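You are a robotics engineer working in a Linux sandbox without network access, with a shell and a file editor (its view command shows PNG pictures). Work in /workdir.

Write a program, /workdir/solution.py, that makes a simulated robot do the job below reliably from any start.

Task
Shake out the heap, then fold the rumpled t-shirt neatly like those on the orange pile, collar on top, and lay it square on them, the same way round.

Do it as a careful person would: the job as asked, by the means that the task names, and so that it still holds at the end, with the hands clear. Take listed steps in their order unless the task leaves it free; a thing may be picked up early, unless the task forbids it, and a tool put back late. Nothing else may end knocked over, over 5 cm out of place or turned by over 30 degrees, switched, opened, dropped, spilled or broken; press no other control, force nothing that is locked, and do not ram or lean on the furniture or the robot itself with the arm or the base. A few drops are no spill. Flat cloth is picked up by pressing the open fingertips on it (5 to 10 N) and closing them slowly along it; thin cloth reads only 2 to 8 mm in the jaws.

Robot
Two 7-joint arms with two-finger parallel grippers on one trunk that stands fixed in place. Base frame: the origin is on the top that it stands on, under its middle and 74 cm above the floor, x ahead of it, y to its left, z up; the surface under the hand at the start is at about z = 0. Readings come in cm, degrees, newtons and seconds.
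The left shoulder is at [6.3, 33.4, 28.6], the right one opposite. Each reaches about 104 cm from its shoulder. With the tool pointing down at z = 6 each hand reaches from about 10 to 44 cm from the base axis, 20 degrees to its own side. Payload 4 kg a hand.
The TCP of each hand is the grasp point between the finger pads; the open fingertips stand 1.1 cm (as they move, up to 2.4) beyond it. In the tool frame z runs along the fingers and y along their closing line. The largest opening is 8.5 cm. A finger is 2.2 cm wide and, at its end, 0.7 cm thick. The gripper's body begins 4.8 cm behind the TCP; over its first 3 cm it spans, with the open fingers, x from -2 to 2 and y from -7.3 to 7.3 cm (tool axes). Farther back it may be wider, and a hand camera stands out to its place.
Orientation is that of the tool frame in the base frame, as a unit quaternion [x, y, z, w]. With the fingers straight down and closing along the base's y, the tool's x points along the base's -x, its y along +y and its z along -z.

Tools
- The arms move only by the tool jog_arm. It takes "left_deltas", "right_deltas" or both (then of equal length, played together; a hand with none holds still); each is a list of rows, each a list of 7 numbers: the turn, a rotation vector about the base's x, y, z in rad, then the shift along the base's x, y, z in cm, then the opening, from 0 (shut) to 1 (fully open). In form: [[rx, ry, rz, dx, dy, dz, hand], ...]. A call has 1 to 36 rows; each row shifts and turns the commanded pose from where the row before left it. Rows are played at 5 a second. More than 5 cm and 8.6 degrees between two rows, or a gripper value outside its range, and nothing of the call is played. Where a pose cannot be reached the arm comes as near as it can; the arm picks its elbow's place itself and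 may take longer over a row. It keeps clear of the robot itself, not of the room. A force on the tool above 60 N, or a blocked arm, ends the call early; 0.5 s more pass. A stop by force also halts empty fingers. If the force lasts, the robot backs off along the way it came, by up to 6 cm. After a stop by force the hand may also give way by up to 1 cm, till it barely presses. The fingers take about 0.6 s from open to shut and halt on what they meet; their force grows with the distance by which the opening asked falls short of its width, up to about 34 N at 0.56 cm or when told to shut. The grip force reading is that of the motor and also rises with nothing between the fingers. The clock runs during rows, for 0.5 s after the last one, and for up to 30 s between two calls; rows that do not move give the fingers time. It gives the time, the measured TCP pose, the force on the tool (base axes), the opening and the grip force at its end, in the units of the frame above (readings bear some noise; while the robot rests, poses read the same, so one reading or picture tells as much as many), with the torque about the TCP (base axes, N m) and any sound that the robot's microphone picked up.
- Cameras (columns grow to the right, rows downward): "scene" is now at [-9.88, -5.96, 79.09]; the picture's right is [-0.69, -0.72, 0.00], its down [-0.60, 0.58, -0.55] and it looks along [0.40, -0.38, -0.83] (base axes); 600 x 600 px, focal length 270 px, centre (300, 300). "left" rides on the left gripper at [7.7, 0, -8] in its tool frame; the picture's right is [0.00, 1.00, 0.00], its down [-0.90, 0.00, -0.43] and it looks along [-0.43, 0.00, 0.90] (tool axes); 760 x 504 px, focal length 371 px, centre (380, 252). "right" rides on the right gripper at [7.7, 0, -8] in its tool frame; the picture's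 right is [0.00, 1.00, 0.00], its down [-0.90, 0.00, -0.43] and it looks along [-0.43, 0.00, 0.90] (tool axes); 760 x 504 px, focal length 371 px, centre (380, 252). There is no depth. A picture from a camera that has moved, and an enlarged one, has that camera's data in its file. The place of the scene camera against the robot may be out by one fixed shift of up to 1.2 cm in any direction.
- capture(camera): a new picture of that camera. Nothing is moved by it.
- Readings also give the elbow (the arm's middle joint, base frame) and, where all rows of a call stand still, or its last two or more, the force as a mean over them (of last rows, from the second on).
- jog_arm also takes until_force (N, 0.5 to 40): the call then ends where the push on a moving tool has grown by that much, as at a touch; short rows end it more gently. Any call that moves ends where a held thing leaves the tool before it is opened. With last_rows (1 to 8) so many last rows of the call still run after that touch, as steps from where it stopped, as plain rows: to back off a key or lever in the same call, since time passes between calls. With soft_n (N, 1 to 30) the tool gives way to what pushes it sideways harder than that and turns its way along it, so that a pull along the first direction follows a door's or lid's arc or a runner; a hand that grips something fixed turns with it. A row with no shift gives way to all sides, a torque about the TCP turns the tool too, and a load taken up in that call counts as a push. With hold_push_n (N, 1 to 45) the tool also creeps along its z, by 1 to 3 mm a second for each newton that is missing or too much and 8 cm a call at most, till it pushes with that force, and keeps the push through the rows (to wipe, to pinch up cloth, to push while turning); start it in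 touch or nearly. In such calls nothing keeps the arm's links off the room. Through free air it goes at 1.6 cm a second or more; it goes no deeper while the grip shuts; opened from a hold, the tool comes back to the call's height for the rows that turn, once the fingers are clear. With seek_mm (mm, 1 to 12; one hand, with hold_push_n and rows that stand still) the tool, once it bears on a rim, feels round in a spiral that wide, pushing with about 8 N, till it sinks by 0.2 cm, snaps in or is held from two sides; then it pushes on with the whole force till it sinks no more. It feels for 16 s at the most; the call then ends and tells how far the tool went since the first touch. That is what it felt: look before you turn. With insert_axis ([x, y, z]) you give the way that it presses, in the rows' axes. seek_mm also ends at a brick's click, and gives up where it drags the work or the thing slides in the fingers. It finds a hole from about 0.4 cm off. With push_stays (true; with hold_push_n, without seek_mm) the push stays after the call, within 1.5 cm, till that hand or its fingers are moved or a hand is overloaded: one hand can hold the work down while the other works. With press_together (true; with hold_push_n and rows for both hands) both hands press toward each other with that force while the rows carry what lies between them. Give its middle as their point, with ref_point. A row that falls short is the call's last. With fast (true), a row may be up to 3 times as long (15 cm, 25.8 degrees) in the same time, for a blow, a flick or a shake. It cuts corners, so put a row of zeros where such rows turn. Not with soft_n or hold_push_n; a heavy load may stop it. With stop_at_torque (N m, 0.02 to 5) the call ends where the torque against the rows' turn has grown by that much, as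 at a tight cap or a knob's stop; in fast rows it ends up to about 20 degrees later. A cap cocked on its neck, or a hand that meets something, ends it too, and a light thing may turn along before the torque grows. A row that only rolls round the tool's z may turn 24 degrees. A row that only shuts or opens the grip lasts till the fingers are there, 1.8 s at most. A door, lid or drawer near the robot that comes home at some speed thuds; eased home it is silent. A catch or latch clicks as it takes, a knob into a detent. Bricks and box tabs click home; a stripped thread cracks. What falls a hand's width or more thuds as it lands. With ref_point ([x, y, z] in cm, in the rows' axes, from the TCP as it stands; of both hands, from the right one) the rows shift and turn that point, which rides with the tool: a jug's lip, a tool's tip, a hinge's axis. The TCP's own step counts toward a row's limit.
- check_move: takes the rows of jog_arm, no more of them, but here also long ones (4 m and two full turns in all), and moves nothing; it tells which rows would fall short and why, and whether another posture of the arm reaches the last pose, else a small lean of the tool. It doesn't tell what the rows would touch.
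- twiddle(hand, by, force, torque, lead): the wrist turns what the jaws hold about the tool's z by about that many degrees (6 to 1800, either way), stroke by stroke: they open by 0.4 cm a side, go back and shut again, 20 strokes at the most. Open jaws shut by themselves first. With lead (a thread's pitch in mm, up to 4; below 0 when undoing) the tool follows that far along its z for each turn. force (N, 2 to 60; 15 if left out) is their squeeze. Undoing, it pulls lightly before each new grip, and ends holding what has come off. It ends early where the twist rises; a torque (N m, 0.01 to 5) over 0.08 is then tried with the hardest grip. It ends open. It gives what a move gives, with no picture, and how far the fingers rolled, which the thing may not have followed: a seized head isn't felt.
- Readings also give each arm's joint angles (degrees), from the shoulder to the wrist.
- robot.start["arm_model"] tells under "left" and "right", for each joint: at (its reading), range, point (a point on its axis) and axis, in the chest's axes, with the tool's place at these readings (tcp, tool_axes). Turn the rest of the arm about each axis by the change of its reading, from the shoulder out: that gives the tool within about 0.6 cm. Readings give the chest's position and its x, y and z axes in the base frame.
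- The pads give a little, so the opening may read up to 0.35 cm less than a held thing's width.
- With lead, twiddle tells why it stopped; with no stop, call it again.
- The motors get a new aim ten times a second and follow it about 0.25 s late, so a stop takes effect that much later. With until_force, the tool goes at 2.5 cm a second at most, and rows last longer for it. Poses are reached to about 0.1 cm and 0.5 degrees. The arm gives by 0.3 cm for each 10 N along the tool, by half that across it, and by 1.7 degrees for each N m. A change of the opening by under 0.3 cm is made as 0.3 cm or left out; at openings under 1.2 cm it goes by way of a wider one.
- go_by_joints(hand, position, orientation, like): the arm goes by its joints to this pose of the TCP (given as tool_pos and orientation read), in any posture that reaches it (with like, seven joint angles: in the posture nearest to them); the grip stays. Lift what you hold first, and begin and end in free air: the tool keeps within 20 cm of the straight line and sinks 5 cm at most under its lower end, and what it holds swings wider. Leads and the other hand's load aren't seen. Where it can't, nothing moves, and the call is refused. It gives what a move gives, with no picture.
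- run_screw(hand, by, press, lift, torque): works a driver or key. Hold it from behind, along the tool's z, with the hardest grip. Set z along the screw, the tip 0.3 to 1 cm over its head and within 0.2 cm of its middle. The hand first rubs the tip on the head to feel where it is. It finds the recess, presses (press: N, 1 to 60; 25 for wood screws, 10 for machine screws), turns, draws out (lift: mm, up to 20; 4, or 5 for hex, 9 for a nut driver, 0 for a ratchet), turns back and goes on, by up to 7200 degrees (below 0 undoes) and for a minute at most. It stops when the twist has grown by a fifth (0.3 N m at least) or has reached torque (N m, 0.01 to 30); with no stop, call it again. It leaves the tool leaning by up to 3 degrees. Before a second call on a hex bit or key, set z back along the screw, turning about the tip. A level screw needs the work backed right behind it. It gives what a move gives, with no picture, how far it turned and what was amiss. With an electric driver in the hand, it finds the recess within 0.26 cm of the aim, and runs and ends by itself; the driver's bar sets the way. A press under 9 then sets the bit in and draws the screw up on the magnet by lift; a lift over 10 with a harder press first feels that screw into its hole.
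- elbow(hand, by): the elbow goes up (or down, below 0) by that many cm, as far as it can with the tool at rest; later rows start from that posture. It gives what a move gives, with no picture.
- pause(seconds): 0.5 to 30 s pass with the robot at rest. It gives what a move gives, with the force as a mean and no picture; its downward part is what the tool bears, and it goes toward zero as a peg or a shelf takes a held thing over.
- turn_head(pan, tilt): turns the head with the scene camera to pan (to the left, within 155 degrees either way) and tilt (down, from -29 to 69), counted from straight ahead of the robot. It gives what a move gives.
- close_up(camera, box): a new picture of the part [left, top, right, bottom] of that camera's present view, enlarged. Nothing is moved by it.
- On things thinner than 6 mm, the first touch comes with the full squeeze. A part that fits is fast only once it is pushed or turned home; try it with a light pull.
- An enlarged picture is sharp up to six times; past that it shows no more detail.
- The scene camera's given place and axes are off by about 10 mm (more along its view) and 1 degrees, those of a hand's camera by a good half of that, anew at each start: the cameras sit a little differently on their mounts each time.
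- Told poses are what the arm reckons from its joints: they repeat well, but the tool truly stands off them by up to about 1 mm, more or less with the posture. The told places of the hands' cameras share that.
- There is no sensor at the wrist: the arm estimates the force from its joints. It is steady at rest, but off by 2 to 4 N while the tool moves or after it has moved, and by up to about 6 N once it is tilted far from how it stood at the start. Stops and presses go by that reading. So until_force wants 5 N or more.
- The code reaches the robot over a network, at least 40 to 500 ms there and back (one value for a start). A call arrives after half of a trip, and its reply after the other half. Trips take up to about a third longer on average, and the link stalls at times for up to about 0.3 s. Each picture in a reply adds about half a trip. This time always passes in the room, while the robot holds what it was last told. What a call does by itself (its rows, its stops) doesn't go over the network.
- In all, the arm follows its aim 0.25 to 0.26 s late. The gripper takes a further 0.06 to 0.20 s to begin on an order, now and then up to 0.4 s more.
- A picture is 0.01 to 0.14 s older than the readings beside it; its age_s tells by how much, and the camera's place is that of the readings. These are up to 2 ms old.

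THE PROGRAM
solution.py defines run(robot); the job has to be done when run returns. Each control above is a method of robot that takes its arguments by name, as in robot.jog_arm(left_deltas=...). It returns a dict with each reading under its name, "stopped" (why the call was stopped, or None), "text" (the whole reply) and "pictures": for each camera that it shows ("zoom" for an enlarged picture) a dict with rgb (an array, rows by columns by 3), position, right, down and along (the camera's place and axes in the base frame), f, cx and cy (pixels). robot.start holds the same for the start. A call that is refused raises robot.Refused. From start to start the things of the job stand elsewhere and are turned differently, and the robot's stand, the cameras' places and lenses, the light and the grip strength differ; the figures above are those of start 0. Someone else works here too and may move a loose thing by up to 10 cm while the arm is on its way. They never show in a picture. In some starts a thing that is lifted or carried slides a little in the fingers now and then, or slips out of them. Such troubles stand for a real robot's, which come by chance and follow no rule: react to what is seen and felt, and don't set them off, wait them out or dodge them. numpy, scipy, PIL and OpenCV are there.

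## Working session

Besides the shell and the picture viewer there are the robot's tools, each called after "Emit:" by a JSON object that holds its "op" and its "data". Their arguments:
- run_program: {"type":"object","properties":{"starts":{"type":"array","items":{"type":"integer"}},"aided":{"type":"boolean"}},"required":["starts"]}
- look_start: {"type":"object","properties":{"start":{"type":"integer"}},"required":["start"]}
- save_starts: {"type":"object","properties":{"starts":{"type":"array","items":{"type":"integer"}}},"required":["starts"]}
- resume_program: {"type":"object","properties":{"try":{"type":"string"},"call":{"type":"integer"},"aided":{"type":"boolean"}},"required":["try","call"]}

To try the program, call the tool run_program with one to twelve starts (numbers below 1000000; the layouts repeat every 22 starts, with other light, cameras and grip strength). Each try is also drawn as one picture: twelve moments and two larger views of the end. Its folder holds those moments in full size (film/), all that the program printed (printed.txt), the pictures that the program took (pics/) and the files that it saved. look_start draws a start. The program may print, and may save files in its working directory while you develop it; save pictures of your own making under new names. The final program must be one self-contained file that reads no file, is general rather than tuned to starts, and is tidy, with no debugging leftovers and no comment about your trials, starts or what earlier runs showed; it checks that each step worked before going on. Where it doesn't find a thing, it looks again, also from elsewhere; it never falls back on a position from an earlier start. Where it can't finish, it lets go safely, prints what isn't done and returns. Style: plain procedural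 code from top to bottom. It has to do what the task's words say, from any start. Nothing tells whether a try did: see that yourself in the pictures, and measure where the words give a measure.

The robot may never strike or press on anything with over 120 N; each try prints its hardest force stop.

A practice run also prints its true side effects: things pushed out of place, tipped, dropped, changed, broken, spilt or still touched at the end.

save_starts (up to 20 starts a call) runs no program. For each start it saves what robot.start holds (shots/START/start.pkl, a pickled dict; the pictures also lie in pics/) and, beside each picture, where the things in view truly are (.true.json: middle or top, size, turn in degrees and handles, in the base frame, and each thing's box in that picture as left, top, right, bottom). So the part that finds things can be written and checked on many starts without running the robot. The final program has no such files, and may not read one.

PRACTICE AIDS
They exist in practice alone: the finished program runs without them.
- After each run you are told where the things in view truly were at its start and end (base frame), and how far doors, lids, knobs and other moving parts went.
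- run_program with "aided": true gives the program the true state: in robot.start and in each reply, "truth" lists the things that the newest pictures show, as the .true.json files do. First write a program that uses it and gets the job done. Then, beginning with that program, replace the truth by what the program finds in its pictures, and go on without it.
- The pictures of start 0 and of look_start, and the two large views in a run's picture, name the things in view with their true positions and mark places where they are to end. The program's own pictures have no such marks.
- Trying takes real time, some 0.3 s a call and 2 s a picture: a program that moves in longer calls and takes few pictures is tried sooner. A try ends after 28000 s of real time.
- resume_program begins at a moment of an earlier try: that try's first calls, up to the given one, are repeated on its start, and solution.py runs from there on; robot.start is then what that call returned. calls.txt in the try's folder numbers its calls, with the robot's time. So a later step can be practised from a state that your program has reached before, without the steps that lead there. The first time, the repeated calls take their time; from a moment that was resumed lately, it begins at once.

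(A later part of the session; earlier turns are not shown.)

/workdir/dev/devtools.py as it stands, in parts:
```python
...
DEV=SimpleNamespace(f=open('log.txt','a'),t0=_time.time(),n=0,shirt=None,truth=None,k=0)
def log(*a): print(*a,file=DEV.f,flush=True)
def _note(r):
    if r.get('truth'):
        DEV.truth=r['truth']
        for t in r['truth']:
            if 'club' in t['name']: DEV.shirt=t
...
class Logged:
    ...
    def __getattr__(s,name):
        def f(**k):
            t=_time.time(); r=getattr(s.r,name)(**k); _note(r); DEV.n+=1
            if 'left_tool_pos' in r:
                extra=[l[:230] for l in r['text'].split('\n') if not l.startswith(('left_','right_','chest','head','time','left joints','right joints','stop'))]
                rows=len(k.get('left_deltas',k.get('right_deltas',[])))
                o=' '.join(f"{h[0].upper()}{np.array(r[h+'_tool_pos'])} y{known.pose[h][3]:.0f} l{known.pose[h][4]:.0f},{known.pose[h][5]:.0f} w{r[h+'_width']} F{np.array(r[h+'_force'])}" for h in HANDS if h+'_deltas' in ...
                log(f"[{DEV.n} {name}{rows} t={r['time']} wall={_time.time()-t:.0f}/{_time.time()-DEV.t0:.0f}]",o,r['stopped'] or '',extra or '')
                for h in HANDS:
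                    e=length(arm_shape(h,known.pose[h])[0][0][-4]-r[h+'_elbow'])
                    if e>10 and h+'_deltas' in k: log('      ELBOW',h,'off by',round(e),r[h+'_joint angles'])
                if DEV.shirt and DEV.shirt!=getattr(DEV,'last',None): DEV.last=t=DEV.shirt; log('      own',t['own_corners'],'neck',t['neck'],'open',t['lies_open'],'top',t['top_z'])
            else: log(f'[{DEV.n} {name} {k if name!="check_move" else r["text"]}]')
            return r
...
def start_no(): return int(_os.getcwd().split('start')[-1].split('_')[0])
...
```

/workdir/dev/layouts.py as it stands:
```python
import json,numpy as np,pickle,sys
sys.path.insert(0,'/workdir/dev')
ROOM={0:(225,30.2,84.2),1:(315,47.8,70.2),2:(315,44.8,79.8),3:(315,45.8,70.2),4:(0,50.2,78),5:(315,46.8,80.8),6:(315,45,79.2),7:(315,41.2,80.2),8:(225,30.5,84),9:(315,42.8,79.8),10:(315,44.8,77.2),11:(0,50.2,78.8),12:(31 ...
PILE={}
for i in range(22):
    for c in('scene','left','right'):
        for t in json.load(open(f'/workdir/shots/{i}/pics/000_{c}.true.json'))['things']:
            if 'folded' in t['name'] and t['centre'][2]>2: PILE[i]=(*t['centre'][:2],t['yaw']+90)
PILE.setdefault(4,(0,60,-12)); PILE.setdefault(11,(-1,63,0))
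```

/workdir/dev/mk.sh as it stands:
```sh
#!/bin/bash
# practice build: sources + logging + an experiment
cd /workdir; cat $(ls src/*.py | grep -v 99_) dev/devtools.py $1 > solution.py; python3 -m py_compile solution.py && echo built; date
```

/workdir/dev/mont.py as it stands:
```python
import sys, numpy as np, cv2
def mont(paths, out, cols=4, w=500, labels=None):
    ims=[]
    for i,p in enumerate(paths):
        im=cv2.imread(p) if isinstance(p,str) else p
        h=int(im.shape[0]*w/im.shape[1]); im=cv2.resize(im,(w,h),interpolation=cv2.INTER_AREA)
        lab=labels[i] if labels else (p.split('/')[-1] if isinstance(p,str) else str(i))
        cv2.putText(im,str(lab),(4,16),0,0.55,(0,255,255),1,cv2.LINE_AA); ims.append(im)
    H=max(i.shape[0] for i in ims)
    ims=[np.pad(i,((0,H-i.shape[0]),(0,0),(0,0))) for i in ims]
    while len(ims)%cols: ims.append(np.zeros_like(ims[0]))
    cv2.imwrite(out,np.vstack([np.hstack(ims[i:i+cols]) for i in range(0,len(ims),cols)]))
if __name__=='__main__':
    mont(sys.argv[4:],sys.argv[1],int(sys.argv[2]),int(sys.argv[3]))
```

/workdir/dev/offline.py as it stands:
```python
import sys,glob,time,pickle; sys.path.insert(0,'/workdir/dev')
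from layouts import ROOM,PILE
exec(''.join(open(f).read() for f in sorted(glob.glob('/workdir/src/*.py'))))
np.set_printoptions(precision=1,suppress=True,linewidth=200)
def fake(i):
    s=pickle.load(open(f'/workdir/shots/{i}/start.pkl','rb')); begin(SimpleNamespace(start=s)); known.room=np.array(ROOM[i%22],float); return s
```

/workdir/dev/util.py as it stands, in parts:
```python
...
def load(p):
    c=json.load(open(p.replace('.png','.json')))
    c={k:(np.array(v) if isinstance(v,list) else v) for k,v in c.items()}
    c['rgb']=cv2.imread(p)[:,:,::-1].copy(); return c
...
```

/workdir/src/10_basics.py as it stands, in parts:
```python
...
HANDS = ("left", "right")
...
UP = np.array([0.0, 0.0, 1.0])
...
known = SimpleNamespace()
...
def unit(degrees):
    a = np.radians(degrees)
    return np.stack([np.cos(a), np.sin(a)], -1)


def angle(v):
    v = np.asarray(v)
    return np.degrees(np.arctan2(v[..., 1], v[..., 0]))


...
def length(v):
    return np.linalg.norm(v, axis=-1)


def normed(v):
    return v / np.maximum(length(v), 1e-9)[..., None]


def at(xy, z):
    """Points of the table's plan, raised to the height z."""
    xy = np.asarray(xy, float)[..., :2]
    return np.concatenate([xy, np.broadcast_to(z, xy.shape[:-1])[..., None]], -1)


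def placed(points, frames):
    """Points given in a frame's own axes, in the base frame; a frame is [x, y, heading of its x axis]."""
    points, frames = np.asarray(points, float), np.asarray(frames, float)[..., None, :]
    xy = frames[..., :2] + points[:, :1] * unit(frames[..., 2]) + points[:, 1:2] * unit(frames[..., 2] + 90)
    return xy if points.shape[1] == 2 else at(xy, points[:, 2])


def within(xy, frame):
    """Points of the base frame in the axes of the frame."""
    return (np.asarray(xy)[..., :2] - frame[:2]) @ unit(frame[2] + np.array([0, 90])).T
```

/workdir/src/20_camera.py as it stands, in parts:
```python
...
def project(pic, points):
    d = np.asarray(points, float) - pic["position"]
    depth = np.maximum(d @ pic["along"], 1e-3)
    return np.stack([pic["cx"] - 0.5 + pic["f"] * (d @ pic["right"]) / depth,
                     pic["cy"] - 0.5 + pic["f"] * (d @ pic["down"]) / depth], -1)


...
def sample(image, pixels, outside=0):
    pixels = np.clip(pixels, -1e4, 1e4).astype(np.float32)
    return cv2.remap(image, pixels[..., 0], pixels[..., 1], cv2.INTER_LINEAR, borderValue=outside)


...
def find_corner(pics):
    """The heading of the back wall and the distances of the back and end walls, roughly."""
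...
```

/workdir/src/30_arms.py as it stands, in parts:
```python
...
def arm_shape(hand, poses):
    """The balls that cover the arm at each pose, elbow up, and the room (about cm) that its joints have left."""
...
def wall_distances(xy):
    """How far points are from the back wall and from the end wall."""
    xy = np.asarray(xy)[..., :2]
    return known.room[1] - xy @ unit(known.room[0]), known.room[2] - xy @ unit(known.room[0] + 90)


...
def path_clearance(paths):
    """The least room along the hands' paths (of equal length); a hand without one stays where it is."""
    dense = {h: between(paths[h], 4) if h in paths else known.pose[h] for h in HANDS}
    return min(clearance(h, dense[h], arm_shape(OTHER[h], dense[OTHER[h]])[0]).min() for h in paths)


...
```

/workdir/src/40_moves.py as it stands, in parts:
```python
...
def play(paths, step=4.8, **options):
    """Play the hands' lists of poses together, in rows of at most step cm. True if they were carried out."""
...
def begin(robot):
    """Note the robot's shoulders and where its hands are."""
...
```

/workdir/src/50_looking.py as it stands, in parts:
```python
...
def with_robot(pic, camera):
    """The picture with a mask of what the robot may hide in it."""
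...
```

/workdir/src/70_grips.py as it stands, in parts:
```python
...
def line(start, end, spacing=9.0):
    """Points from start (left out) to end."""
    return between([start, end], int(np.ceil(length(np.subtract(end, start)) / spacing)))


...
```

```bash
cd /workdir; python3 - <<'E'
import pickle,numpy as np
s=pickle.load(open('shots/13/start.pkl','rb'))
for h in('left','right'):
    for k,v in s['arm_model'][h].items(): print(h,k,v)
E
cat dev/kin.py
```

```text
left at [26.85, 23.32, 46.77, 90.39, -17.51, 73.86, -157.43]
left range [[-175.0, 175.0], [-126.0, 126.0], [-175.0, 175.0], [2.0, 145.0], [-175.0, 175.0], [-117.0, 117.0], [-175.0, 175.0]]
left point [[6.0, 33.0, -12.83], [6.24, 33.48, 0.0], [13.96, 30.29, 19.32], [21.57, 25.94, 38.46], [40.26, 33.02, 32.49], [49.67, 36.89, 29.55], [49.69, 36.87, 12.81]]
left axis [[0.0, 0.0, -1.0], [0.4516, 0.8922, 0.0], [0.3532, -0.1788, 0.9183], [-0.2877, 0.9133, 0.2884], [0.8878, 0.3672, -0.2774], [-0.3824, 0.924, -0.0006], [0.0007, -0.0004, -1.0]]
left slides [False, False, False, False, False, False, False]
left tcp [49.7, 36.86, -1.4]
left tool_axes [[-1.0, 0.0015, -0.0007], [0.0015, 1.0, -0.0004], [0.0007, -0.0004, -1.0]]
right at [21.17, 27.05, -21.29, 80.25, 9.81, 74.45, 137.05]
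right range [[-175.0, 175.0], [-126.0, 126.0], [-175.0, 175.0], [2.0, 145.0], [-175.0, 175.0], [-117.0, 117.0], [-175.0, 175.0]]
right point [[6.0, -33.0, -12.83], [6.19, -33.5, 0.0], [15.35, -30.64, 18.74], [23.86, -26.7, 37.58], [38.15, -12.53, 32.12], [45.61, -5.56, 29.3], [45.6, -5.52, 12.55]]
right axis [[0.0, 0.0, 1.0], [-0.3612, 0.9325, 0.0], [-0.4241, -0.1643, -0.8906], [-0.6381, 0.7521, 0.1651], [-0.7052, -0.6569, 0.2668], [-0.6814, 0.7319, 0.0009], [-0.0003, -0.0015, 1.0]]
right slides [False, False, False, False, False, False, False]
right tcp [45.61, -5.5, -1.65]
right tool_axes [[-1.0, -0.0002, -0.0003], [-0.0002, 1.0, 0.0015], [0.0003, 0.0015, -1.0]]
import numpy as np
from scipy.spatial.transform import Rotation as Rot
SHOULDER={'left':np.array([6.,33.,28.6]),'right':np.array([6.,-33.,28.6])}
def axes(q):
    q=np.atleast_2d(q); z=0*q[:,0]
    return (Rot.from_rotvec(np.radians(np.c_[q[:,5],-q[:,4],z]))*Rot.from_rotvec(np.radians(np.c_[z,z,q[:,3]]))*Rot.from_quat([1,0,0,0])).as_matrix()
def norm(v): return v/np.maximum(np.linalg.norm(v,axis=-1,keepdims=True),1e-9)
def posture(h,q):
    q=np.atleast_2d(q); R=axes(q); S=SHOULDER[h]; W=q[:,:3]-31*R[:,:,2]
    d=np.linalg.norm(W-S,axis=1); u=norm(W-S); n=norm([0,0,1]-u[:,2:]*u)
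    c=np.clip((42.1**2+d**2-31.4**2)/(2*42.1*d),-1,1)[:,None]; E=S+42.1*(c*u+np.sqrt(1-c*c)*n)
    f=norm(W-E); j6=np.degrees(np.arccos(np.clip((f*R[:,:,2]).sum(1),-1,1)))
    a6=norm(np.cross(f,R[:,:,2])); j7=np.degrees(np.arctan2((a6*R[:,:,0]).sum(1),-(a6*R[:,:,1]).sum(1)))
    return E,W,R,d,j6,j7
```

```bash
cd /workdir; python3 - <<'E'
s=open('dev/devtools.py').read()
s=s.replace("t=_time.time(); r=getattr(s.r,name)(**k); _note(r); DEV.n+=1\n","t=_time.time(); r=getattr(s.r,name)(**k); _note(r); DEV.n+=1\n            if 'left_tool_pos' in r:\n                with open('calls.pkl','ab') as fh: _pickle.dump((name,k,{a:b for a,b in r.items() if a not in('pictures','truth')}),fh)\n")
open('dev/devtools.py','w').write(s)
E
cat > dev/e3.py <<'E'
@guarded
def run(robot):
    begin(Logged(robot))
    shots=[(c,with_robot(p,c)) for c,p in robot.start['pictures'].items()]; known.room=find_corner([p for _,p in shots])
    rng=np.random.default_rng(start_no())
    for k in range(60):
        h=HANDS[k%2]
        for _ in range(300):
            g=known.pose[h]+np.r_[rng.normal(0,12,3),rng.normal(0,35),rng.normal(0,14,2),0]; g[4:6]*=0.7
            if 20<g[2]<60 and g[0]>10 and path_clearance({h:[known.pose[h],g]})>min(3,path_clearance({h:[known.pose[h]]*2})-0.1) and min(wall_distances(arm_shape(h,g)[0][0][-4]))>14: break
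        else: continue
        play({h:[g]})
        top=arm_shape(h,known.pose[h])[0][0][-4]; e=length(top-known.reading[h+'_elbow'])
        if e>7:
            t=known.reading['time']; z=known.reading[h+'_elbow'][2]
            try:
                known.reading=known.robot.elbow(hand=h,by=float(rng.choice([top[2]-z+1,15])))
                log('ELB',h,round(e),'->',round(length(top-known.reading[h+'_elbow'])),'dz',round(top[2]-z,1),round(known.reading['time']-t,1),known.reading[h+'_joint angles'])
            except robot.Refused as x: log('REF',x)
E
dev/mk.sh dev/e3.py
```

```text
built
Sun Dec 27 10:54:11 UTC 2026
```

Emit:
{"op": "run_program", "data": {"starts": [13,0,4,20]}}

```text
start 13: the program ran to its end; ended at 143 s after 65 calls; force stops 0; side effects: none; picture: runs/010_start13/film.png
truly, at the start (base frame, cm): orange club t-shirt middle [65.5, 22.8, 3.5], its own corners (two of the hem, then the upper outer ends) [[62.1, 30.2, 0.2], [67.3, 24.3, 0.1], [57.4, 16.8, 0.1], [69.1, 31.5, 0.3]], the middle of its top edge [65.1, 12.2, 0.2], 17% lying open; folded orange t-shirt middle [42.2, 43.3, 3.1], turned -122.0 degrees; folded orange t-shirt middle [43.9, 43.5, 1.0], turned -125.0 degrees
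truly, at the end (base frame, cm): orange club t-shirt middle [65.5, 22.8, 3.5], its own corners (two of the hem, then the upper outer ends) [[62.1, 30.2, 0.2], [67.3, 24.3, 0.1], [57.4, 16.8, 0.1], [69.1, 31.5, 0.3]], the middle of its top edge [65.1, 12.2, 0.2], 17% lying open; folded orange t-shirt middle [42.2, 43.3, 3.1], turned -122.0 degrees

start 0: the program ran to its end; ended at 114 s after 60 calls; force stops 0; side effects: none; picture: runs/010_start0/film.png
truly, at the start (base frame, cm): orange club t-shirt middle [36.0, -47.5, 3.5], its own corners (two of the hem, then the upper outer ends) [[42.5, -42.9, 0.2], [37.7, -49.0, 0.1], [28.6, -40.8, 0.1], [45.2, -49.5, 0.3]], the middle of its top edge [25.5, -49.1, 0.2], 17% lying open; folded orange t-shirt middle [49.7, -25.7, 3.1], turned 142.0 degrees; folded orange t-shirt middle [49.5, -27.3, 1.0], turned 139.0 degrees
truly, at the end (base frame, cm): orange club t-shirt middle [36.0, -47.5, 3.5], its own corners (two of the hem, then the upper outer ends) [[42.5, -42.9, 0.2], [37.7, -49.0, 0.1], [28.6, -40.8, 0.1], [45.2, -49.5, 0.3]], the middle of its top edge [25.5, -49.1, 0.2], 17% lying open; folded orange t-shirt middle [49.7, -25.7, 3.1], turned 142.0 degrees; folded orange t-shirt middle [49.5, -27.3, 1.0], turned 139.0 degrees

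start 4: the program ran to its end; ended at 134 s after 73 calls; force stops 0; side effects: none; picture: runs/010_start4/film.png
truly, at the start (base frame, cm): orange club t-shirt middle [31.5, 46.7, 3.5], its own corners (two of the hem, then the upper outer ends) [[23.7, 44.7, 0.2], [30.4, 48.7, 0.1], [36.0, 37.7, 0.1], [23.6, 51.8, 0.3]], the middle of its top edge [41.9, 44.4, 0.2], 17% lying open
truly, at the end (base frame, cm): orange club t-shirt middle [31.5, 46.7, 3.5], its own corners (two of the hem, then the upper outer ends) [[23.7, 44.7, 0.2], [30.4, 48.7, 0.1], [36.0, 37.7, 0.1], [23.6, 51.8, 0.3]], the middle of its top edge [41.9, 44.4, 0.2], 17% lying open

start 20: the program ran to its end; ended at 127 s after 75 calls; force stops 0; side effects: none; picture: runs/010_start20/film.png
truly, at the start (base frame, cm): orange club t-shirt middle [63.8, 25.9, 3.5], its own corners (two of the hem, then the upper outer ends) [[56.9, 30.2, 0.2], [64.5, 28.1, 0.1], [60.5, 16.5, 0.1], [62.0, 35.2, 0.3]], the middle of its top edge [69.4, 16.9, 0.2], 17% lying open; folded orange t-shirt middle [40.3, 44.4, 3.1], turned -127.0 degrees; folded orange t-shirt middle [41.9, 44.4, 1.0], turned -130.0 degrees
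truly, at the end (base frame, cm): orange club t-shirt middle [63.8, 25.9, 3.5], its own corners (two of the hem, then the upper outer ends) [[56.9, 30.2, 0.2], [64.5, 28.1, 0.1], [60.5, 16.5, 0.1], [62.0, 35.2, 0.3]], the middle of its top edge [69.4, 16.9, 0.2], 17% lying open; folded orange t-shirt middle [40.3, 44.4, 3.1], turned -127.0 degrees; folded orange t-shirt middle [41.9, 44.4, 1.0], turned -130.0 degrees
```

```bash
cd /workdir; grep -h -E "^ELB|^REF" runs/010_*/log.txt | head -50; grep -h " elbow" runs/010_*/log.txt | grep -o "\['.*" | cut -c1-200 | sort | uniq -c | sort -rn | head -8;  grep -h -E "reach|stopped" runs/010_*/log.txt | cut -c1-300 | head
```

```text
ELB left 7 -> 5 dz 1.0 1.6 [-9.0, 24.3, 29.8, 71.6, -23.7, 100.5, -126.1]
ELB left 8 -> 6 dz 1.0 1.6 [-33.8, 19.7, 35.0, 94.2, -17.4, 67.8, -127.9]
ELB right 7 -> 6 dz 1.3 1.5 [48.3, 37.1, -25.9, 52.2, 3.2, 84.2, 141.8]
ELB left 13 -> 8 dz 1.5 1.9 [-49.6, -16.0, -30.8, 114.0, -33.9, 96.0, -131.5]
ELB left 8 -> 8 dz 0.5 1.2 [-46.7, -18.0, -23.7, 105.7, -21.6, 82.8, -77.1]
ELB left 23 -> 22 dz 10.6 0.9 [175.4, -51.9, 95.7, 74.7, 51.1, 103.2, 112.5]
ELB left 24 -> 12 dz 11.2 2.1 [174.9, -33.4, 122.7, 70.8, 12.5, 85.6, 129.1]
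ELB left 8 -> 6 dz 0.9 1.3 [159.4, -12.5, 122.3, 100.5, -6.4, 61.6, 126.8]
ELB left 7 -> 4 dz 1.4 1.4 [165.1, -36.1, 148.9, 42.9, -3.0, 99.9, 17.0]
ELB left 12 -> 9 dz 1.3 1.3 [114.7, 13.1, 147.8, 85.9, -10.5, 85.6, -68.8]
ELB left 10 -> 4 dz 1.8 1.8 [158.2, -21.8, 151.1, 75.7, 15.8, 81.9, -69.0]
ELB right 7 -> 5 dz 1.2 1.2 [42.5, 42.0, -15.8, 67.1, -7.9, 72.9, 116.4]
ELB left 14 -> 5 dz 1.9 2.1 [120.3, 8.5, 152.9, 116.4, -20.2, 74.9, 41.8]
ELB left 11 -> 7 dz 1.2 1.5 [102.7, 11.9, 155.0, 109.5, -13.7, 99.8, 72.1]
ELB left 7 -> 4 dz 1.7 1.5 [174.4, -46.8, 154.5, 39.7, 16.6, 94.0, 42.4]
ELB left 9 -> 5 dz 2.2 1.6 [161.0, -37.4, 152.6, 52.4, 6.6, 80.5, 104.9]
ELB left 7 -> 1 dz 1.6 1.8 [174.1, -43.2, 170.5, 49.4, -4.4, 83.0, 109.2]
ELB left 8 -> 8 dz 1.6 0.8 [175.5, -47.3, 142.5, 55.8, 23.3, 87.1, 116.6]
ELB left 10 -> 5 dz 2.1 1.7 [170.1, -35.7, 151.8, 64.9, 21.9, 92.4, 131.5]
ELB left 10 -> 10 dz 3.5 0.9 [175.6, -51.6, 124.0, 45.3, 45.3, 106.2, 58.4]
ELB right 7 -> 5 dz 1.2 1.3 [73.4, 39.8, 24.8, 62.6, -12.2, 94.7, -14.2]
ELB right 9 -> 6 dz 0.9 1.3 [52.3, -9.5, 55.9, 103.4, -4.3, 82.7, -15.3]
ELB right 12 -> 4 dz 1.8 1.4 [63.7, -7.0, 89.4, 111.6, -1.5, 103.1, 48.1]
ELB right 16 -> 4 dz 4.2 2.2 [97.9, -23.3, 157.6, 105.0, 22.0, 78.7, 56.8]
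ELB left 14 -> 10 dz 1.4 1.3 [-36.6, -21.7, 24.0, 116.8, -2.7, 87.2, -71.1]
ELB right 9 -> 5 dz 0.8 1.6 [118.8, 8.1, 154.3, 105.4, 14.3, 68.2, 75.9]
ELB right 9 -> 7 dz 0.8 1.2 [124.1, 13.5, 160.7, 119.4, -13.8, 50.7, 40.1]
ELB left 10 -> 7 dz 1.1 1.3 [7.2, -10.2, 58.9, 96.9, -15.2, 91.5, -41.6]
ELB left 15 -> 11 dz 1.4 1.3 [-14.5, -21.2, 24.1, 91.6, 5.7, 91.5, -92.4]
ELB right 18 -> 11 dz 2.6 1.7 [97.1, 17.9, 154.6, 104.8, -12.2, 91.1, 148.3]
ELB right 8 -> 6 dz 0.8 1.1 [97.5, -21.0, 142.8, 98.8, 10.8, 79.3, 85.9]
ELB right 21 -> 5 dz 3.7 2.8 [163.4, 13.7, 171.8, 111.3, -3.5, 85.4, 32.1]
ELB right 30 -> 19 dz 5.9 1.8 [173.0, 29.3, 158.3, 117.0, -12.4, 94.8, -47.4]
     12 ['left hand out of reach, approached as far as the arm can: row 1']
      6 ['right hand out of reach, approached as far as the arm can: row 1']
[17 elbow0 t=34.5 wall=1/39] L[13.4 74.4 26.5] y113 l-1,9 w8.51 F[2.6 0.2 1. ] R[29.8 21.8 34.5] y210 l-8,13 w8.51 F[ 1.  -0.6 -2.4]  ['right hand out of reach, approached as far as the arm can: row 1']
[62 elbow0 t=135.1 wall=2/159] L[32.6 30.6 39.3] y102 l13,-10 w8.51 F[ 0.6 -0.7  1.2] R[44.8 12.9 27.5] y4 l22,-9 w8.51 F[ 1.1 -1.  -3.5]  ['left hand out of reach, approached as far as the arm can: row 1']
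[1 jog_arm8 t=2.9 wall=3/5] L[47.2  8.8 27.6] y-184 l-5,10 w8.53 F[1.8 0.6 0.6]  ['left hand out of reach, approached as far as the arm can: row 6 (row 6: joint 1 at its end (1 is at the shoulder); short by 0.3 cm and 0.0 degrees)']
[2 elbow0 t=3.8 wall=1/6] L[47.2  8.9 27.6] y-182 l-4,7 w8.53 F[1.9 0.2 0.4] R[37.2 -5.6 32.3] y180 l-0,0 w8.53 F[0.2 0.2 0. ]  ['left hand out of reach, approached as far as the arm can: row 1']
[5 elbow0 t=8.6 wall=2/11] L[45.1  2.9 34.3] y-176 l-8,-13 w8.53 F[ 1.9  0.9 -0.3] R[28.6  1.6 44.2] y186 l11,5 w8.53 F[0.6 0.3 0.3]  ['left hand out of reach, approached as far as the arm can: row 1']
[30 elbow0 t=50.8 wall=1/61] L[39.3 42.7 48.5] y100 l18,8 w8.53 F[ 0.5 -0.8  1.6] R[41.9 -3.3 33. ] y152 l10,-10 w8.53 F[ 1.7 -0.9  1.5]  ['left hand out of reach, approached as far as the arm can: row 1']
[33 elbow0 t=55.9 wall=2/66] L[54.  35.7 34.4] y62 l4,5 w8.53 F[0.6 0.3 0. ] R[32.2  0.4 26.4] y174 l13,3 w8.53 F[ 0.1  0.1 -0.3]  ['left hand out of reach, approached as far as the arm can: row 1']
[43 elbow0 t=72.1 wall=2/88] L[32.6 34.9 30.2] y-3 l6,-14 w8.53 F[ 1.8  1.6 -0.2] R[32.9 17.6 32.1] y197 l-10,6 w8.53 F[ 0.3  1.6 -0.4]  ['left hand out of reach, approached as far as the arm can: row 1']
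[65 elbow0 t=109.6 wall=2/136] L[68.6 26.8 27.9] y-110 l5,-11 w8.53 F[ 0.2  0.  -1.6] R[23.8 -5.  24.4] y129 l-0,1 w8.53 F[1.1 1.6 0.6]  ['left hand out of reach, approached as far as the arm can: row 1']
[68 elbow0 t=114.0 wall=1/142] L[62.4 18.6 23.7] y-142 l-4,-2 w8.53 F[ 1.1  1.3 -0.8] R[22.9 -7.3 45.1] y175 l-4,1 w8.53 F[-0.2  2.6  0.3]  ['left hand out of reach, approached as far as the arm can: row 1']
```

```bash
cd /workdir; cat > dev/t_ik.py <<'E'
exec(open('/workdir/dev/offline.py').read())
def loadall(f):
    out=[]
    with open(f,'rb') as fh:
        while True:
            try: out.append(pickle.load(fh))
            except EOFError: return out
def rotm(axis,a):
    K=np.array([[0,-axis[2],axis[1]],[axis[2],0,-axis[0]],[-axis[1],axis[0],0]]); return np.eye(3)+np.sin(a)*K+(1-np.cos(a))*K@K
def fk(m,q):
    R=np.eye(3); t=np.zeros(3); P=[];A=[]
    for p,a,d in zip(m['p'],m['a'],np.radians(q-m['at'])):
        P.append(R@p+t); A.append(R@a); r=rotm(a,d); t=t+R@(p-r@p); R=R@r
    return np.array(P),np.array(A),R@m['tcp']+t,R
def model(s,h):
    m=s['arm_model'][h]; return dict(p=np.array(m['point']),a=normed(np.array(m['axis'])),at=np.array(m['at']),tcp=np.array(m['tcp']),range=np.array(m['range']))
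def jac(m,q):
    P,A,x,R=fk(m,q); return np.vstack([np.cross(A,x-P).T,A.T]),P
def follow(m,q,rows,W=np.ones(7),n=4,null=None):
    for r in rows:
        for k in range(n):
            J,P=jac(m,q); Jw=J/W; dq=(np.linalg.pinv(Jw)@np.r_[r[3:6],r[:3]]/n)/W
            J2,P=jac(m,q+np.degrees(dq)/2); dq=(np.linalg.pinv(J2/W)@np.r_[r[3:6],r[:3]]/n)/W
            q=q+np.degrees(dq)
    return q
D=[]
for i in (13,0,4,20):
    s=pickle.load(open(f'/workdir/shots/{i}/start.pkl','rb')); prev=s
    for name,k,r in loadall(f'/workdir/runs/010_start{i}/calls.pkl'):
        for h in HANDS:
            if h+'_deltas' in k and 'reach' not in r['text']: D.append((model(s,h),h,np.array(prev[h+'_joint angles']),np.array(k[h+'_deltas']),np.array(r[h+'_joint angles'])))
        prev=r
if __name__=='__main__':
    E=[]
    for m,h,q0,rows,q1 in D:
        q=follow(m,q0,rows,n=2); J,P=jac(m,q1); nv=np.linalg.svd(J)[2][-1]; nv*=np.sign(nv[2])
        e=length(fk(m,q)[0][3]-P[3]); E.append(e)
        if len(E)%6==0: print(h[0],len(rows),q0,q1,'null err %.1f elbow err %.1f'%((q1-q)@nv,e))
    print(np.percentile(E,[50,75,90,99]))
E
python3 dev/t_ik.py
```

```text
r 7 [ 35.6  25.5 -24.   82.3   7.5  53.3 102.8] [51.1 31.9 -6.8 63.2  7.4 77.8 51.5] null err 1.5 elbow err 0.3
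r 5 [ 43.5  37.3 -13.   64.5  -4.6  86.2  60.3] [ 29.7  19.2 -24.7  70.1  -6.4 100.2  99.5] null err -1.3 elbow err 0.2
r 4 [ 39.6  16.3 -23.8 104.4   9.6  55.6 135. ] [ 34.1  13.4 -18.3  86.5  -6.4  85.9 126.9] null err 2.8 elbow err 0.4
r 5 [62.1 27.5 -7.1 80.3  3.6 64.1 58.7] [56.5  7.7 -1.8 73.9 -3.1 81.8 33.7] null err -2.1 elbow err 0.3
r 3 [ 49.7  10.6   6.6 120.8 -23.2  29.3  26.1] [ 36.1  22.9  -1.5  88.7 -16.8  63.4  13.6] null err -16.6 elbow err 2.5
r 4 [ 55.6  12.2  21.9  92.1 -14.2  63.4 -90.5] [ 44.5  28.6   9.9  95.2 -32.5  42.4 -48.7] null err 2.3 elbow err 0.4
r 5 [ 51.   34.4   6.8  61.5  -4.1  82.6 -24.9] [ 84.5  16.4  25.3  93.6  -0.9  76.6 -76.2] null err 16.4 elbow err 2.0
r 4 [ 78.7   4.9  28.7 102.9   8.2  66.2 -88.2] [ 78.5   7.2  23.1 111.4   4.5  72.  -67.1] null err -1.7 elbow err 0.2
r 4 [ 68.   17.    8.3  89.5  12.2  73.9 -47.9] [ 65.1  27.5   6.2  80.6  23.5  68.1 -26.9] null err -0.7 elbow err 0.3
r 6 [ 58.6  44.    1.3  58.8  13.5  70.5 -23.5] [ 58.7  22.9  -4.   82.6 -10.3  75.9 -42.4] null err 1.5 elbow err 0.3
r 6 [  -0.6   15.8   14.7   69.9  -15.4  103.1 -131.4] [  18.2    7.1    2.    86.     7.    85.3 -121.6] null err 0.3 elbow err 0.0
r 2 [  10.7   12.7   13.7   99.9   10.5   69.  -139.2] [  13.6    4.4   13.3  112.4   15.9   65.2 -146.7] null err 0.3 elbow err 0.3
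r 4 [  -8.     9.5    6.5  103.1    2.    58.6 -107. ] [   6.6   13.2   -0.2   82.4    3.3   84.  -122. ] null err 0.7 elbow err 0.1
r 5 [-30.7  16.8 -32.9  83.9  -3.6  75.9 -86. ] [  32.5   14.6    7.4   87.1   -6.3   78.5 -146.3] null err 51.2 elbow err 6.0
r 7 [ -9.5  14.   -3.3 108.6 -23.4  53.1 -39.9] [  32.2   21.1   -9.9   56.8   11.5   98.  -101. ] null err 0.4 elbow err 0.1
r 7 [  0.3  22.3 -24.6  77.7   5.3  63.7 -24. ] [ -1.3  15.5 -20.5  94.7 -16.5  54.2 -58.6] null err 0.9 elbow err 0.3
r 3 [ 26.5  25.8 -14.4  58.   17.   95.3 -65.1] [ 24.   19.1 -11.8  70.5  20.5 100.1 -63.2] null err 0.7 elbow err 0.2
r 4 [ 37.8  43.7 -15.2  66.5  34.9  72.9 -70.2] [ 38.6  37.8 -14.8  41.2  28.1  92.4 -76.6] null err -0.6 elbow err 0.2
r 5 [ 22.9  31.2 -11.   76.8  31.2  72.7 -75.5] [  33.9   22.5   -6.5  104.    28.5   60.5 -124.6] null err -1.3 elbow err 0.2
r 8 [  23.6    4.8   -3.4  110.6   12.9   57.8 -142.4] [ -7.1  11.7 -12.9  96.9 -10.9  65.4 -57. ] null err -14.5 elbow err 1.3
r 7 [79.1 36.3 16.4 76.1  0.3 83.7 63.1] [ 76.2  26.2  24.9  80.8 -16.4  81.5  30.4] null err -0.1 elbow err 0.1
r 5 [ 73.5  39.8  24.9  62.6 -12.2  94.6 -14.1] [ 81.4  16.2  32.6  98.   -9.3  83.3 -43.5] null err -2.5 elbow err 0.3
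r 7 [ 52.3  -9.5  55.9 103.4  -4.3  82.7 -15.3] [ 69.1 -18.2  83.5 111.5   1.3 102.8  33.4] null err 2.2 elbow err 0.7
r 8 [ 91.4 -16.1 147.2 101.4  18.2  99.8  64.2] [102.8  -4.8 144.1 126.9  17.4  70.2 -13.6] null err -5.7 elbow err 0.4
r 6 [ 93.7  -3.9 143.4  80.3  20.4  96.2  48.2] [ 98.9 -19.3 136.3  76.6  24.1  87.6  81.1] null err 2.1 elbow err 0.3
r 7 [118.7   8.2 154.2 105.3  14.3  68.2  75.9] [112.4  15.3 152.5 119.6 -18.5  52.2  45.3] null err -6.0 elbow err 0.9
r 6 [ 93.  -15.  138.7  69.6  23.2  70.3  66.7] [ 63.    3.9 139.6  73.7 -14.3  95.4 134.6] null err -6.2 elbow err 0.4
r 6 [ 81.3  -9.7 144.7  99.6  14.9  74.7 144.3] [ 88.4   7.  139.7 103.4  -3.6  72.7  98.3] null err 1.1 elbow err 0.1
r 5 [ 87.7 -21.7 139.5  67.   15.5 103.8  87.6] [ 93.5 -22.3 136.6  99.   12.8  79.6  83.2] null err 0.6 elbow err 0.1
r 4 [133.5   8.9 138.  108.2   0.5  86.7 -36. ] [147.2  37.9 152.5 117.2 -16.8 101.7 -26.7] null err 0.2 elbow err 0.2
l 6 [159.3 -12.5 122.2 100.6  -6.4  61.5 126.8] [123.9   1.9 135.6  88.1 -27.8  85.8 154.4] null err -7.6 elbow err 0.1
l 10 [165.1 -36.1 148.9  42.9  -3.   99.9  17. ] [169.8 -16.3 129.6  62.3   0.7  80.3 -80.7] null err -35.3 elbow err 4.0
l 3 [144.6 -19.5 125.   46.1   6.9 100.5 -50.9] [105.6  -5.9 112.4  82.9 -12.   61.4 -14.9] null err -12.4 elbow err 1.0
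l 6 [ 102.3   -9.8  133.    69.1  -13.3   92.7 -107.8] [101.5  16.2 141.   86.2 -15.7  87.1 -63.1] null err -1.2 elbow err 0.2
l 7 [ 75.5  -6.5 122.4 122.7 -15.1  54.7  16.4] [ 80.8   7.8 119.  110.  -17.7  70.5  53.9] null err -1.5 elbow err 0.5
l 6 [120.2   8.6 152.9 116.5 -20.2  74.9  41.8] [110.    1.  151.1 110.2 -23.9  78.9  93.2] null err -13.1 elbow err 0.1
l 5 [ 78.7   0.9 143.4  96.  -30.6  88.1 106.8] [ 82.6  16.2 141.8 110.  -16.1 102.3  79.9] null err 5.4 elbow err 1.0
l 7 [129.2 -15.4 140.2  73.8   3.1  93.5  17.3] [169.4 -49.4 136.1  40.2  30.5  95.9  36.5] null err -0.8 elbow err 0.1
l 5 [174.1 -43.1 170.4  49.6  -4.3  82.9 109.1] [175.5 -47.2 142.4  55.9  23.5  87.  116.6] null err -33.0 elbow err 5.7
[0.2 0.4 1.3 5.5]
```

```bash
cd /workdir; cat > dev/t_el.py <<'E'
__name__='x'; exec(open('/workdir/dev/t_ik.py').read())
for i in (13,4,20):
    s=pickle.load(open(f'/workdir/shots/{i}/start.pkl','rb')); prev=s; fake(i)
    for name,k,r in loadall(f'/workdir/runs/010_start{i}/calls.pkl'):
        if name=='elbow':
            h=k['hand']; m=model(s,h); out=[]
            for rr in(prev,r):
                P=fk(m,np.array(rr[h+'_joint angles']))[0]; S,E,W=P[1],P[3],P[5]; u=normed(W-S); n=normed(UP-u[2]*u); e=E-S; out.append(np.degrees(np.arctan2(e@np.cross(u,n),e@n)))
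            print(h[0],round(k['by'],1),'dz %.1f'%(r[h+'_elbow'][2]-prev[h+'_elbow'][2]),'swivel %.0f -> %.0f'%tuple(out),np.array(prev[h+'_joint angles'])[:3],np.array(r[h+'_joint angles'])[:3],'reach' in r['text'])
        prev=r
E
python3 dev/t_el.py; python3 - <<'E'
import pickle,numpy as np
for i in range(24):
    s=pickle.load(open(f'/workdir/shots/{i}/start.pkl','rb')); print(i,s['left_joint angles'],s['right_joint angles'])
E
```

```text
l 2.0 dz 0.5 swivel 21 -> 14 [-2.4 25.7 41.4] [-9.  24.3 29.8] False
l 2.0 dz 0.5 swivel 18 -> 13 [-26.8  21.5  45.5] [-33.8  19.7  35. ] False
r 15.0 dz 0.5 swivel 25 -> 19 [ 45.3  38.5 -34. ] [ 48.3  37.1 -25.9] True
l 2.5 dz 0.9 swivel 27 -> 17 [-67.7 -20.1 -40.7] [-49.6 -16.  -30.8] False
l 15.0 dz 0.0 swivel 17 -> 17 [-46.7 -18.  -23.7] [-46.7 -18.  -23.7] True
r 2.2 dz 0.7 swivel -24 -> -16 [77.7 41.3 34.4] [73.4 39.8 24.8] False
r 1.9 dz 0.5 swivel 19 -> 12 [ 63.7 -13.4  62.7] [52.3 -9.5 55.9] False
r 15.0 dz 1.6 swivel 25 -> 9 [ 69.1 -18.2  83.5] [63.7 -7.  89.4] True
r 5.2 dz 4.0 swivel 34 -> 9 [ 73.6 -35.3 117.1] [ 97.9 -23.3 157.6] False
l 15.0 dz 0.7 swivel -26 -> -19 [-25.1 -24.2  29.6] [-36.6 -21.7  24. ] True
r 15.0 dz 0.6 swivel -18 -> -9 [ 95.8  12.4 136.9] [118.8   8.1 154.3] True
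r 1.8 dz 0.3 swivel -17 -> -12 [112.4  15.3 152.5] [124.1  13.5 160.7] False
l 2.1 dz 0.6 swivel -22 -> -14 [ 18.6 -14.4  64.4] [  7.2 -10.2  58.9] False
l 15.0 dz 0.5 swivel -32 -> -25 [ -3.7 -23.3  28.3] [-14.5 -21.2  24.1] True
r 15.0 dz 1.6 swivel -36 -> -21 [ 74.5  23.9 144.1] [ 97.1  17.9 154.6] True
r 1.8 dz 0.3 swivel 17 -> 14 [ 93.5 -22.3 136.6] [ 97.5 -21.  142.8] False
r 15.0 dz 3.5 swivel -41 -> -8 [105.3  26.9 139.6] [163.4  13.7 171.8] True
r 6.9 dz 3.6 swivel -61 -> -36 [147.2  37.9 152.5] [173.   29.3 158.3] True
l 11.6 dz 0.4 swivel -65 -> -64 [175.4 -52.6  94.6] [175.4 -51.9  95.7] True
l 15.0 dz 8.5 swivel -71 -> -34 [169.4 -51.2  85.7] [174.9 -33.4 122.7] True
l 1.9 dz 0.5 swivel -18 -> -13 [153.2 -15.4 112.1] [159.4 -12.5 122.3] False
l 2.4 dz 0.9 swivel -33 -> -21 [160.4 -38.4 134. ] [165.1 -36.1 148.9] False
l 15.0 dz 0.6 swivel 28 -> 20 [101.5  16.2 141. ] [114.7  13.1 147.8] True
l 15.0 dz 1.6 swivel -28 -> -12 [143.9 -27.4 124.4] [158.2 -21.8 151.1] True
r 2.2 dz 0.8 swivel 21 -> 12 [ 37.2  43.9 -27.3] [ 42.5  42.  -15.8] False
l 15.0 dz 1.7 swivel 26 -> 9 [ 83.9  17.9 128.1] [120.3   8.5 152.9] True
l 2.2 dz 0.8 swivel 22 -> 13 [ 82.6  16.2 141.8] [102.7  11.9 155. ] False
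l 2.7 dz 1.3 swivel -35 -> -19 [169.4 -49.4 136.1] [174.4 -46.8 154.5] False
l 3.2 dz 1.7 swivel -35 -> -18 [153.2 -41.4 130.7] [161.  -37.4 152.6] False
l 15.0 dz 1.4 swivel -29 -> -6 [163.7 -46.3 141.9] [174.1 -43.2 170.5] True
l 15.0 dz -0.1 swivel -28 -> -28 [175.5 -47.2 142.4] [175.5 -47.3 142.5] True
l 15.0 dz 1.4 swivel -31 -> -17 [162.  -39.2 133.7] [170.1 -35.7 151.8] True
l 15.0 dz 0.0 swivel -46 -> -46 [175.6 -51.7 123.9] [175.6 -51.6 124. ] True
0 [38.2, 39.5, -21.8, 40.6, 13.8, 101.5, 127.3] [-12.9, 16.9, 27.0, 87.5, -7.8, 77.5, -139.4]
1 [8.7, 17.8, 24.9, 88.4, -7.6, 75.5, -162.9] [37.5, 17.9, -6.8, 89.6, 2.2, 72.6, 135.4]
2 [-47.7, 31.3, -67.9, 91.7, 29.7, 77.2, 155.9] [34.2, 15.6, -9.6, 86.6, 2.6, 78.1, 136.0]
3 [0.2, 4.8, -15.9, 93.5, 1.3, 81.8, 163.9] [32.4, 15.1, -11.2, 87.0, 3.0, 78.2, 136.1]
4 [-25.6, 15.7, 16.8, 88.2, -4.6, 76.8, -137.2] [47.2, 22.3, 0.0, 80.3, 0.0, 77.4, 132.8]
5 [21.2, 12.9, 40.7, 92.8, -8.6, 77.5, -159.4] [46.0, 19.2, 0.8, 70.9, -0.3, 89.9, 134.6]
6 [13.3, 25.8, 45.3, 77.7, -18.1, 83.9, -149.0] [47.2, 20.5, 0.9, 69.9, -0.3, 89.5, 133.7]
7 [106.2, -31.4, 79.2, 99.2, 30.8, 87.7, 149.9] [47.7, 21.8, 1.0, 78.5, -0.4, 79.7, 133.1]
8 [37.0, 39.6, -22.8, 52.3, 14.3, 90.4, 125.1] [26.5, 13.8, 62.4, 91.3, -12.3, 82.4, -143.0]
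9 [19.6, 23.2, 41.3, 79.6, -15.3, 82.8, -158.8] [36.1, 16.4, -8.6, 84.2, 2.4, 79.6, 135.4]
10 [0.1, 12.0, 21.1, 81.9, -4.3, 86.9, -159.2] [38.5, 17.7, -5.8, 88.0, 1.8, 74.5, 135.4]
11 [7.6, 12.0, 34.0, 91.9, -6.8, 78.2, -152.7] [54.5, 27.1, 4.7, 72.3, -2.2, 80.6, 130.1]
12 [-40.4, 20.3, -62.1, 85.9, 18.0, 84.4, 158.1] [17.1, 22.2, -21.7, 78.1, 8.1, 81.1, 141.4]
13 [26.8, 23.3, 46.8, 90.4, -17.5, 73.9, -157.4] [21.2, 27.1, -21.3, 80.2, 9.8, 74.5, 137.1]
14 [40.3, 32.5, -3.5, 49.5, 1.9, 98.1, 137.1] [27.2, 7.8, 55.3, 101.7, -6.7, 74.0, -150.4]
15 [32.6, 18.4, 57.7, 97.3, -16.2, 73.2, -151.4] [46.6, 19.3, 1.6, 77.9, -0.6, 82.7, 135.1]
16 [32.8, 22.9, 65.7, 84.6, -20.8, 85.8, -147.2] [41.4, 18.6, -3.7, 84.1, 1.2, 77.3, 134.8]
17 [8.1, 15.8, 30.2, 94.8, -8.3, 71.7, -156.2] [42.6, 16.0, -0.1, 80.1, 0.0, 84.0, 137.3]
18 [39.2, 46.2, 1.2, 40.3, -0.9, 93.5, 141.4] [40.4, 22.5, 80.8, 97.4, -22.5, 79.7, -135.8]
19 [25.5, 25.2, 64.8, 90.7, -23.2, 78.9, -138.3] [45.7, 20.6, -0.5, 79.9, 0.1, 79.5, 133.8]
20 [111.0, -27.9, 87.5, 99.6, 28.1, 82.6, 152.2] [33.3, 15.1, -10.4, 86.1, 2.7, 79.0, 136.2]
21 [114.0, -44.4, 71.5, 101.7, 41.7, 94.1, 134.6] [35.7, 16.0, -8.9, 81.7, 2.4, 82.6, 135.3]
22 [44.3, 33.4, 3.8, 48.0, -2.1, 98.6, 138.5] [16.3, 15.1, 53.0, 82.4, -12.0, 88.4, -143.9]
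23 [111.4, -26.9, 87.5, 97.0, 27.0, 84.8, 153.2] [39.9, 17.8, -5.1, 84.0, 1.5, 78.2, 135.1]
```

```bash
cd /workdir; cat > dev/t_tpl.py <<'E'
exec(open('/workdir/dev/offline.py').read())
from mont import mont
ims=[]
for i,n,(a,b) in((20,44,(1,0)),(0,44,(1,0)),(6,44,(1,0))):
    pic,mid,size,z,tr,kn=pickle.load(open(f'/workdir/runs/009_start{i}/view_{n:03d}_diag.pkl','rb'))
    c=np.array(tr['own_corners'])[:,:2]
    if i==6:
        s=c[2]-c[1]; best=angle(s)+np.degrees(np.arctan2(9,35.2))*np.sign((c[0]-c[1])[0]*s[1]-(c[0]-c[1])[1]*s[0])*-1
        fr=np.r_[c[1]+17*unit(best-90)*np.sign((c[0]-c[1])@unit(best-90)),best-90]
    else:
        m=(c[0]+c[1])/2; fr=np.r_[m,angle((c[2]+c[3])/2-m)-90]
    X,Y=np.meshgrid(np.arange(-30,30,0.1),np.arange(50,-4,-0.1)); P=placed(np.c_[X.ravel(),Y.ravel()],fr).reshape(*X.shape,2)
    im=sample(pic['rgb'],project(pic,at(P,0.3)))
    for x in range(-30,30,5): cv2.line(im,((x+30)*10,0),((x+30)*10,540),(255,255,0) if x%10==0 else (120,120,120),1)
    for y in range(0,50,5): cv2.line(im,(0,(50-y)*10),(600,(50-y)*10),(255,255,0) if y%10==0 else (120,120,120),1)
    for q in within(c,fr): cv2.circle(im,(int((q[0]+30)*10),int((50-q[1])*10)),3,(0,0,255),-1)
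    print(i,within(c,fr),within(tr['neck'],fr)); ims.append(im[...,::-1])
mont(ims,'view/a.png',3,520)
E
python3 dev/t_tpl.py
```

```text
20 [[-16.9   0.2]
 [ 16.9  -0.2]
 [ 26.   33.7]
 [-26.   36.7]] [ 0.4 30.8]
0 [[-17.   -0. ]
 [ 17.    0. ]
 [ 25.3  36.7]
 [-25.3  35. ]] [-0.1 34.9]
6 [[-10.9  -3.1]
 [ 17.    0. ]
 [ 25.5  33.1]
 [ -0.3  21.7]] [ 0.5 43.9]
```

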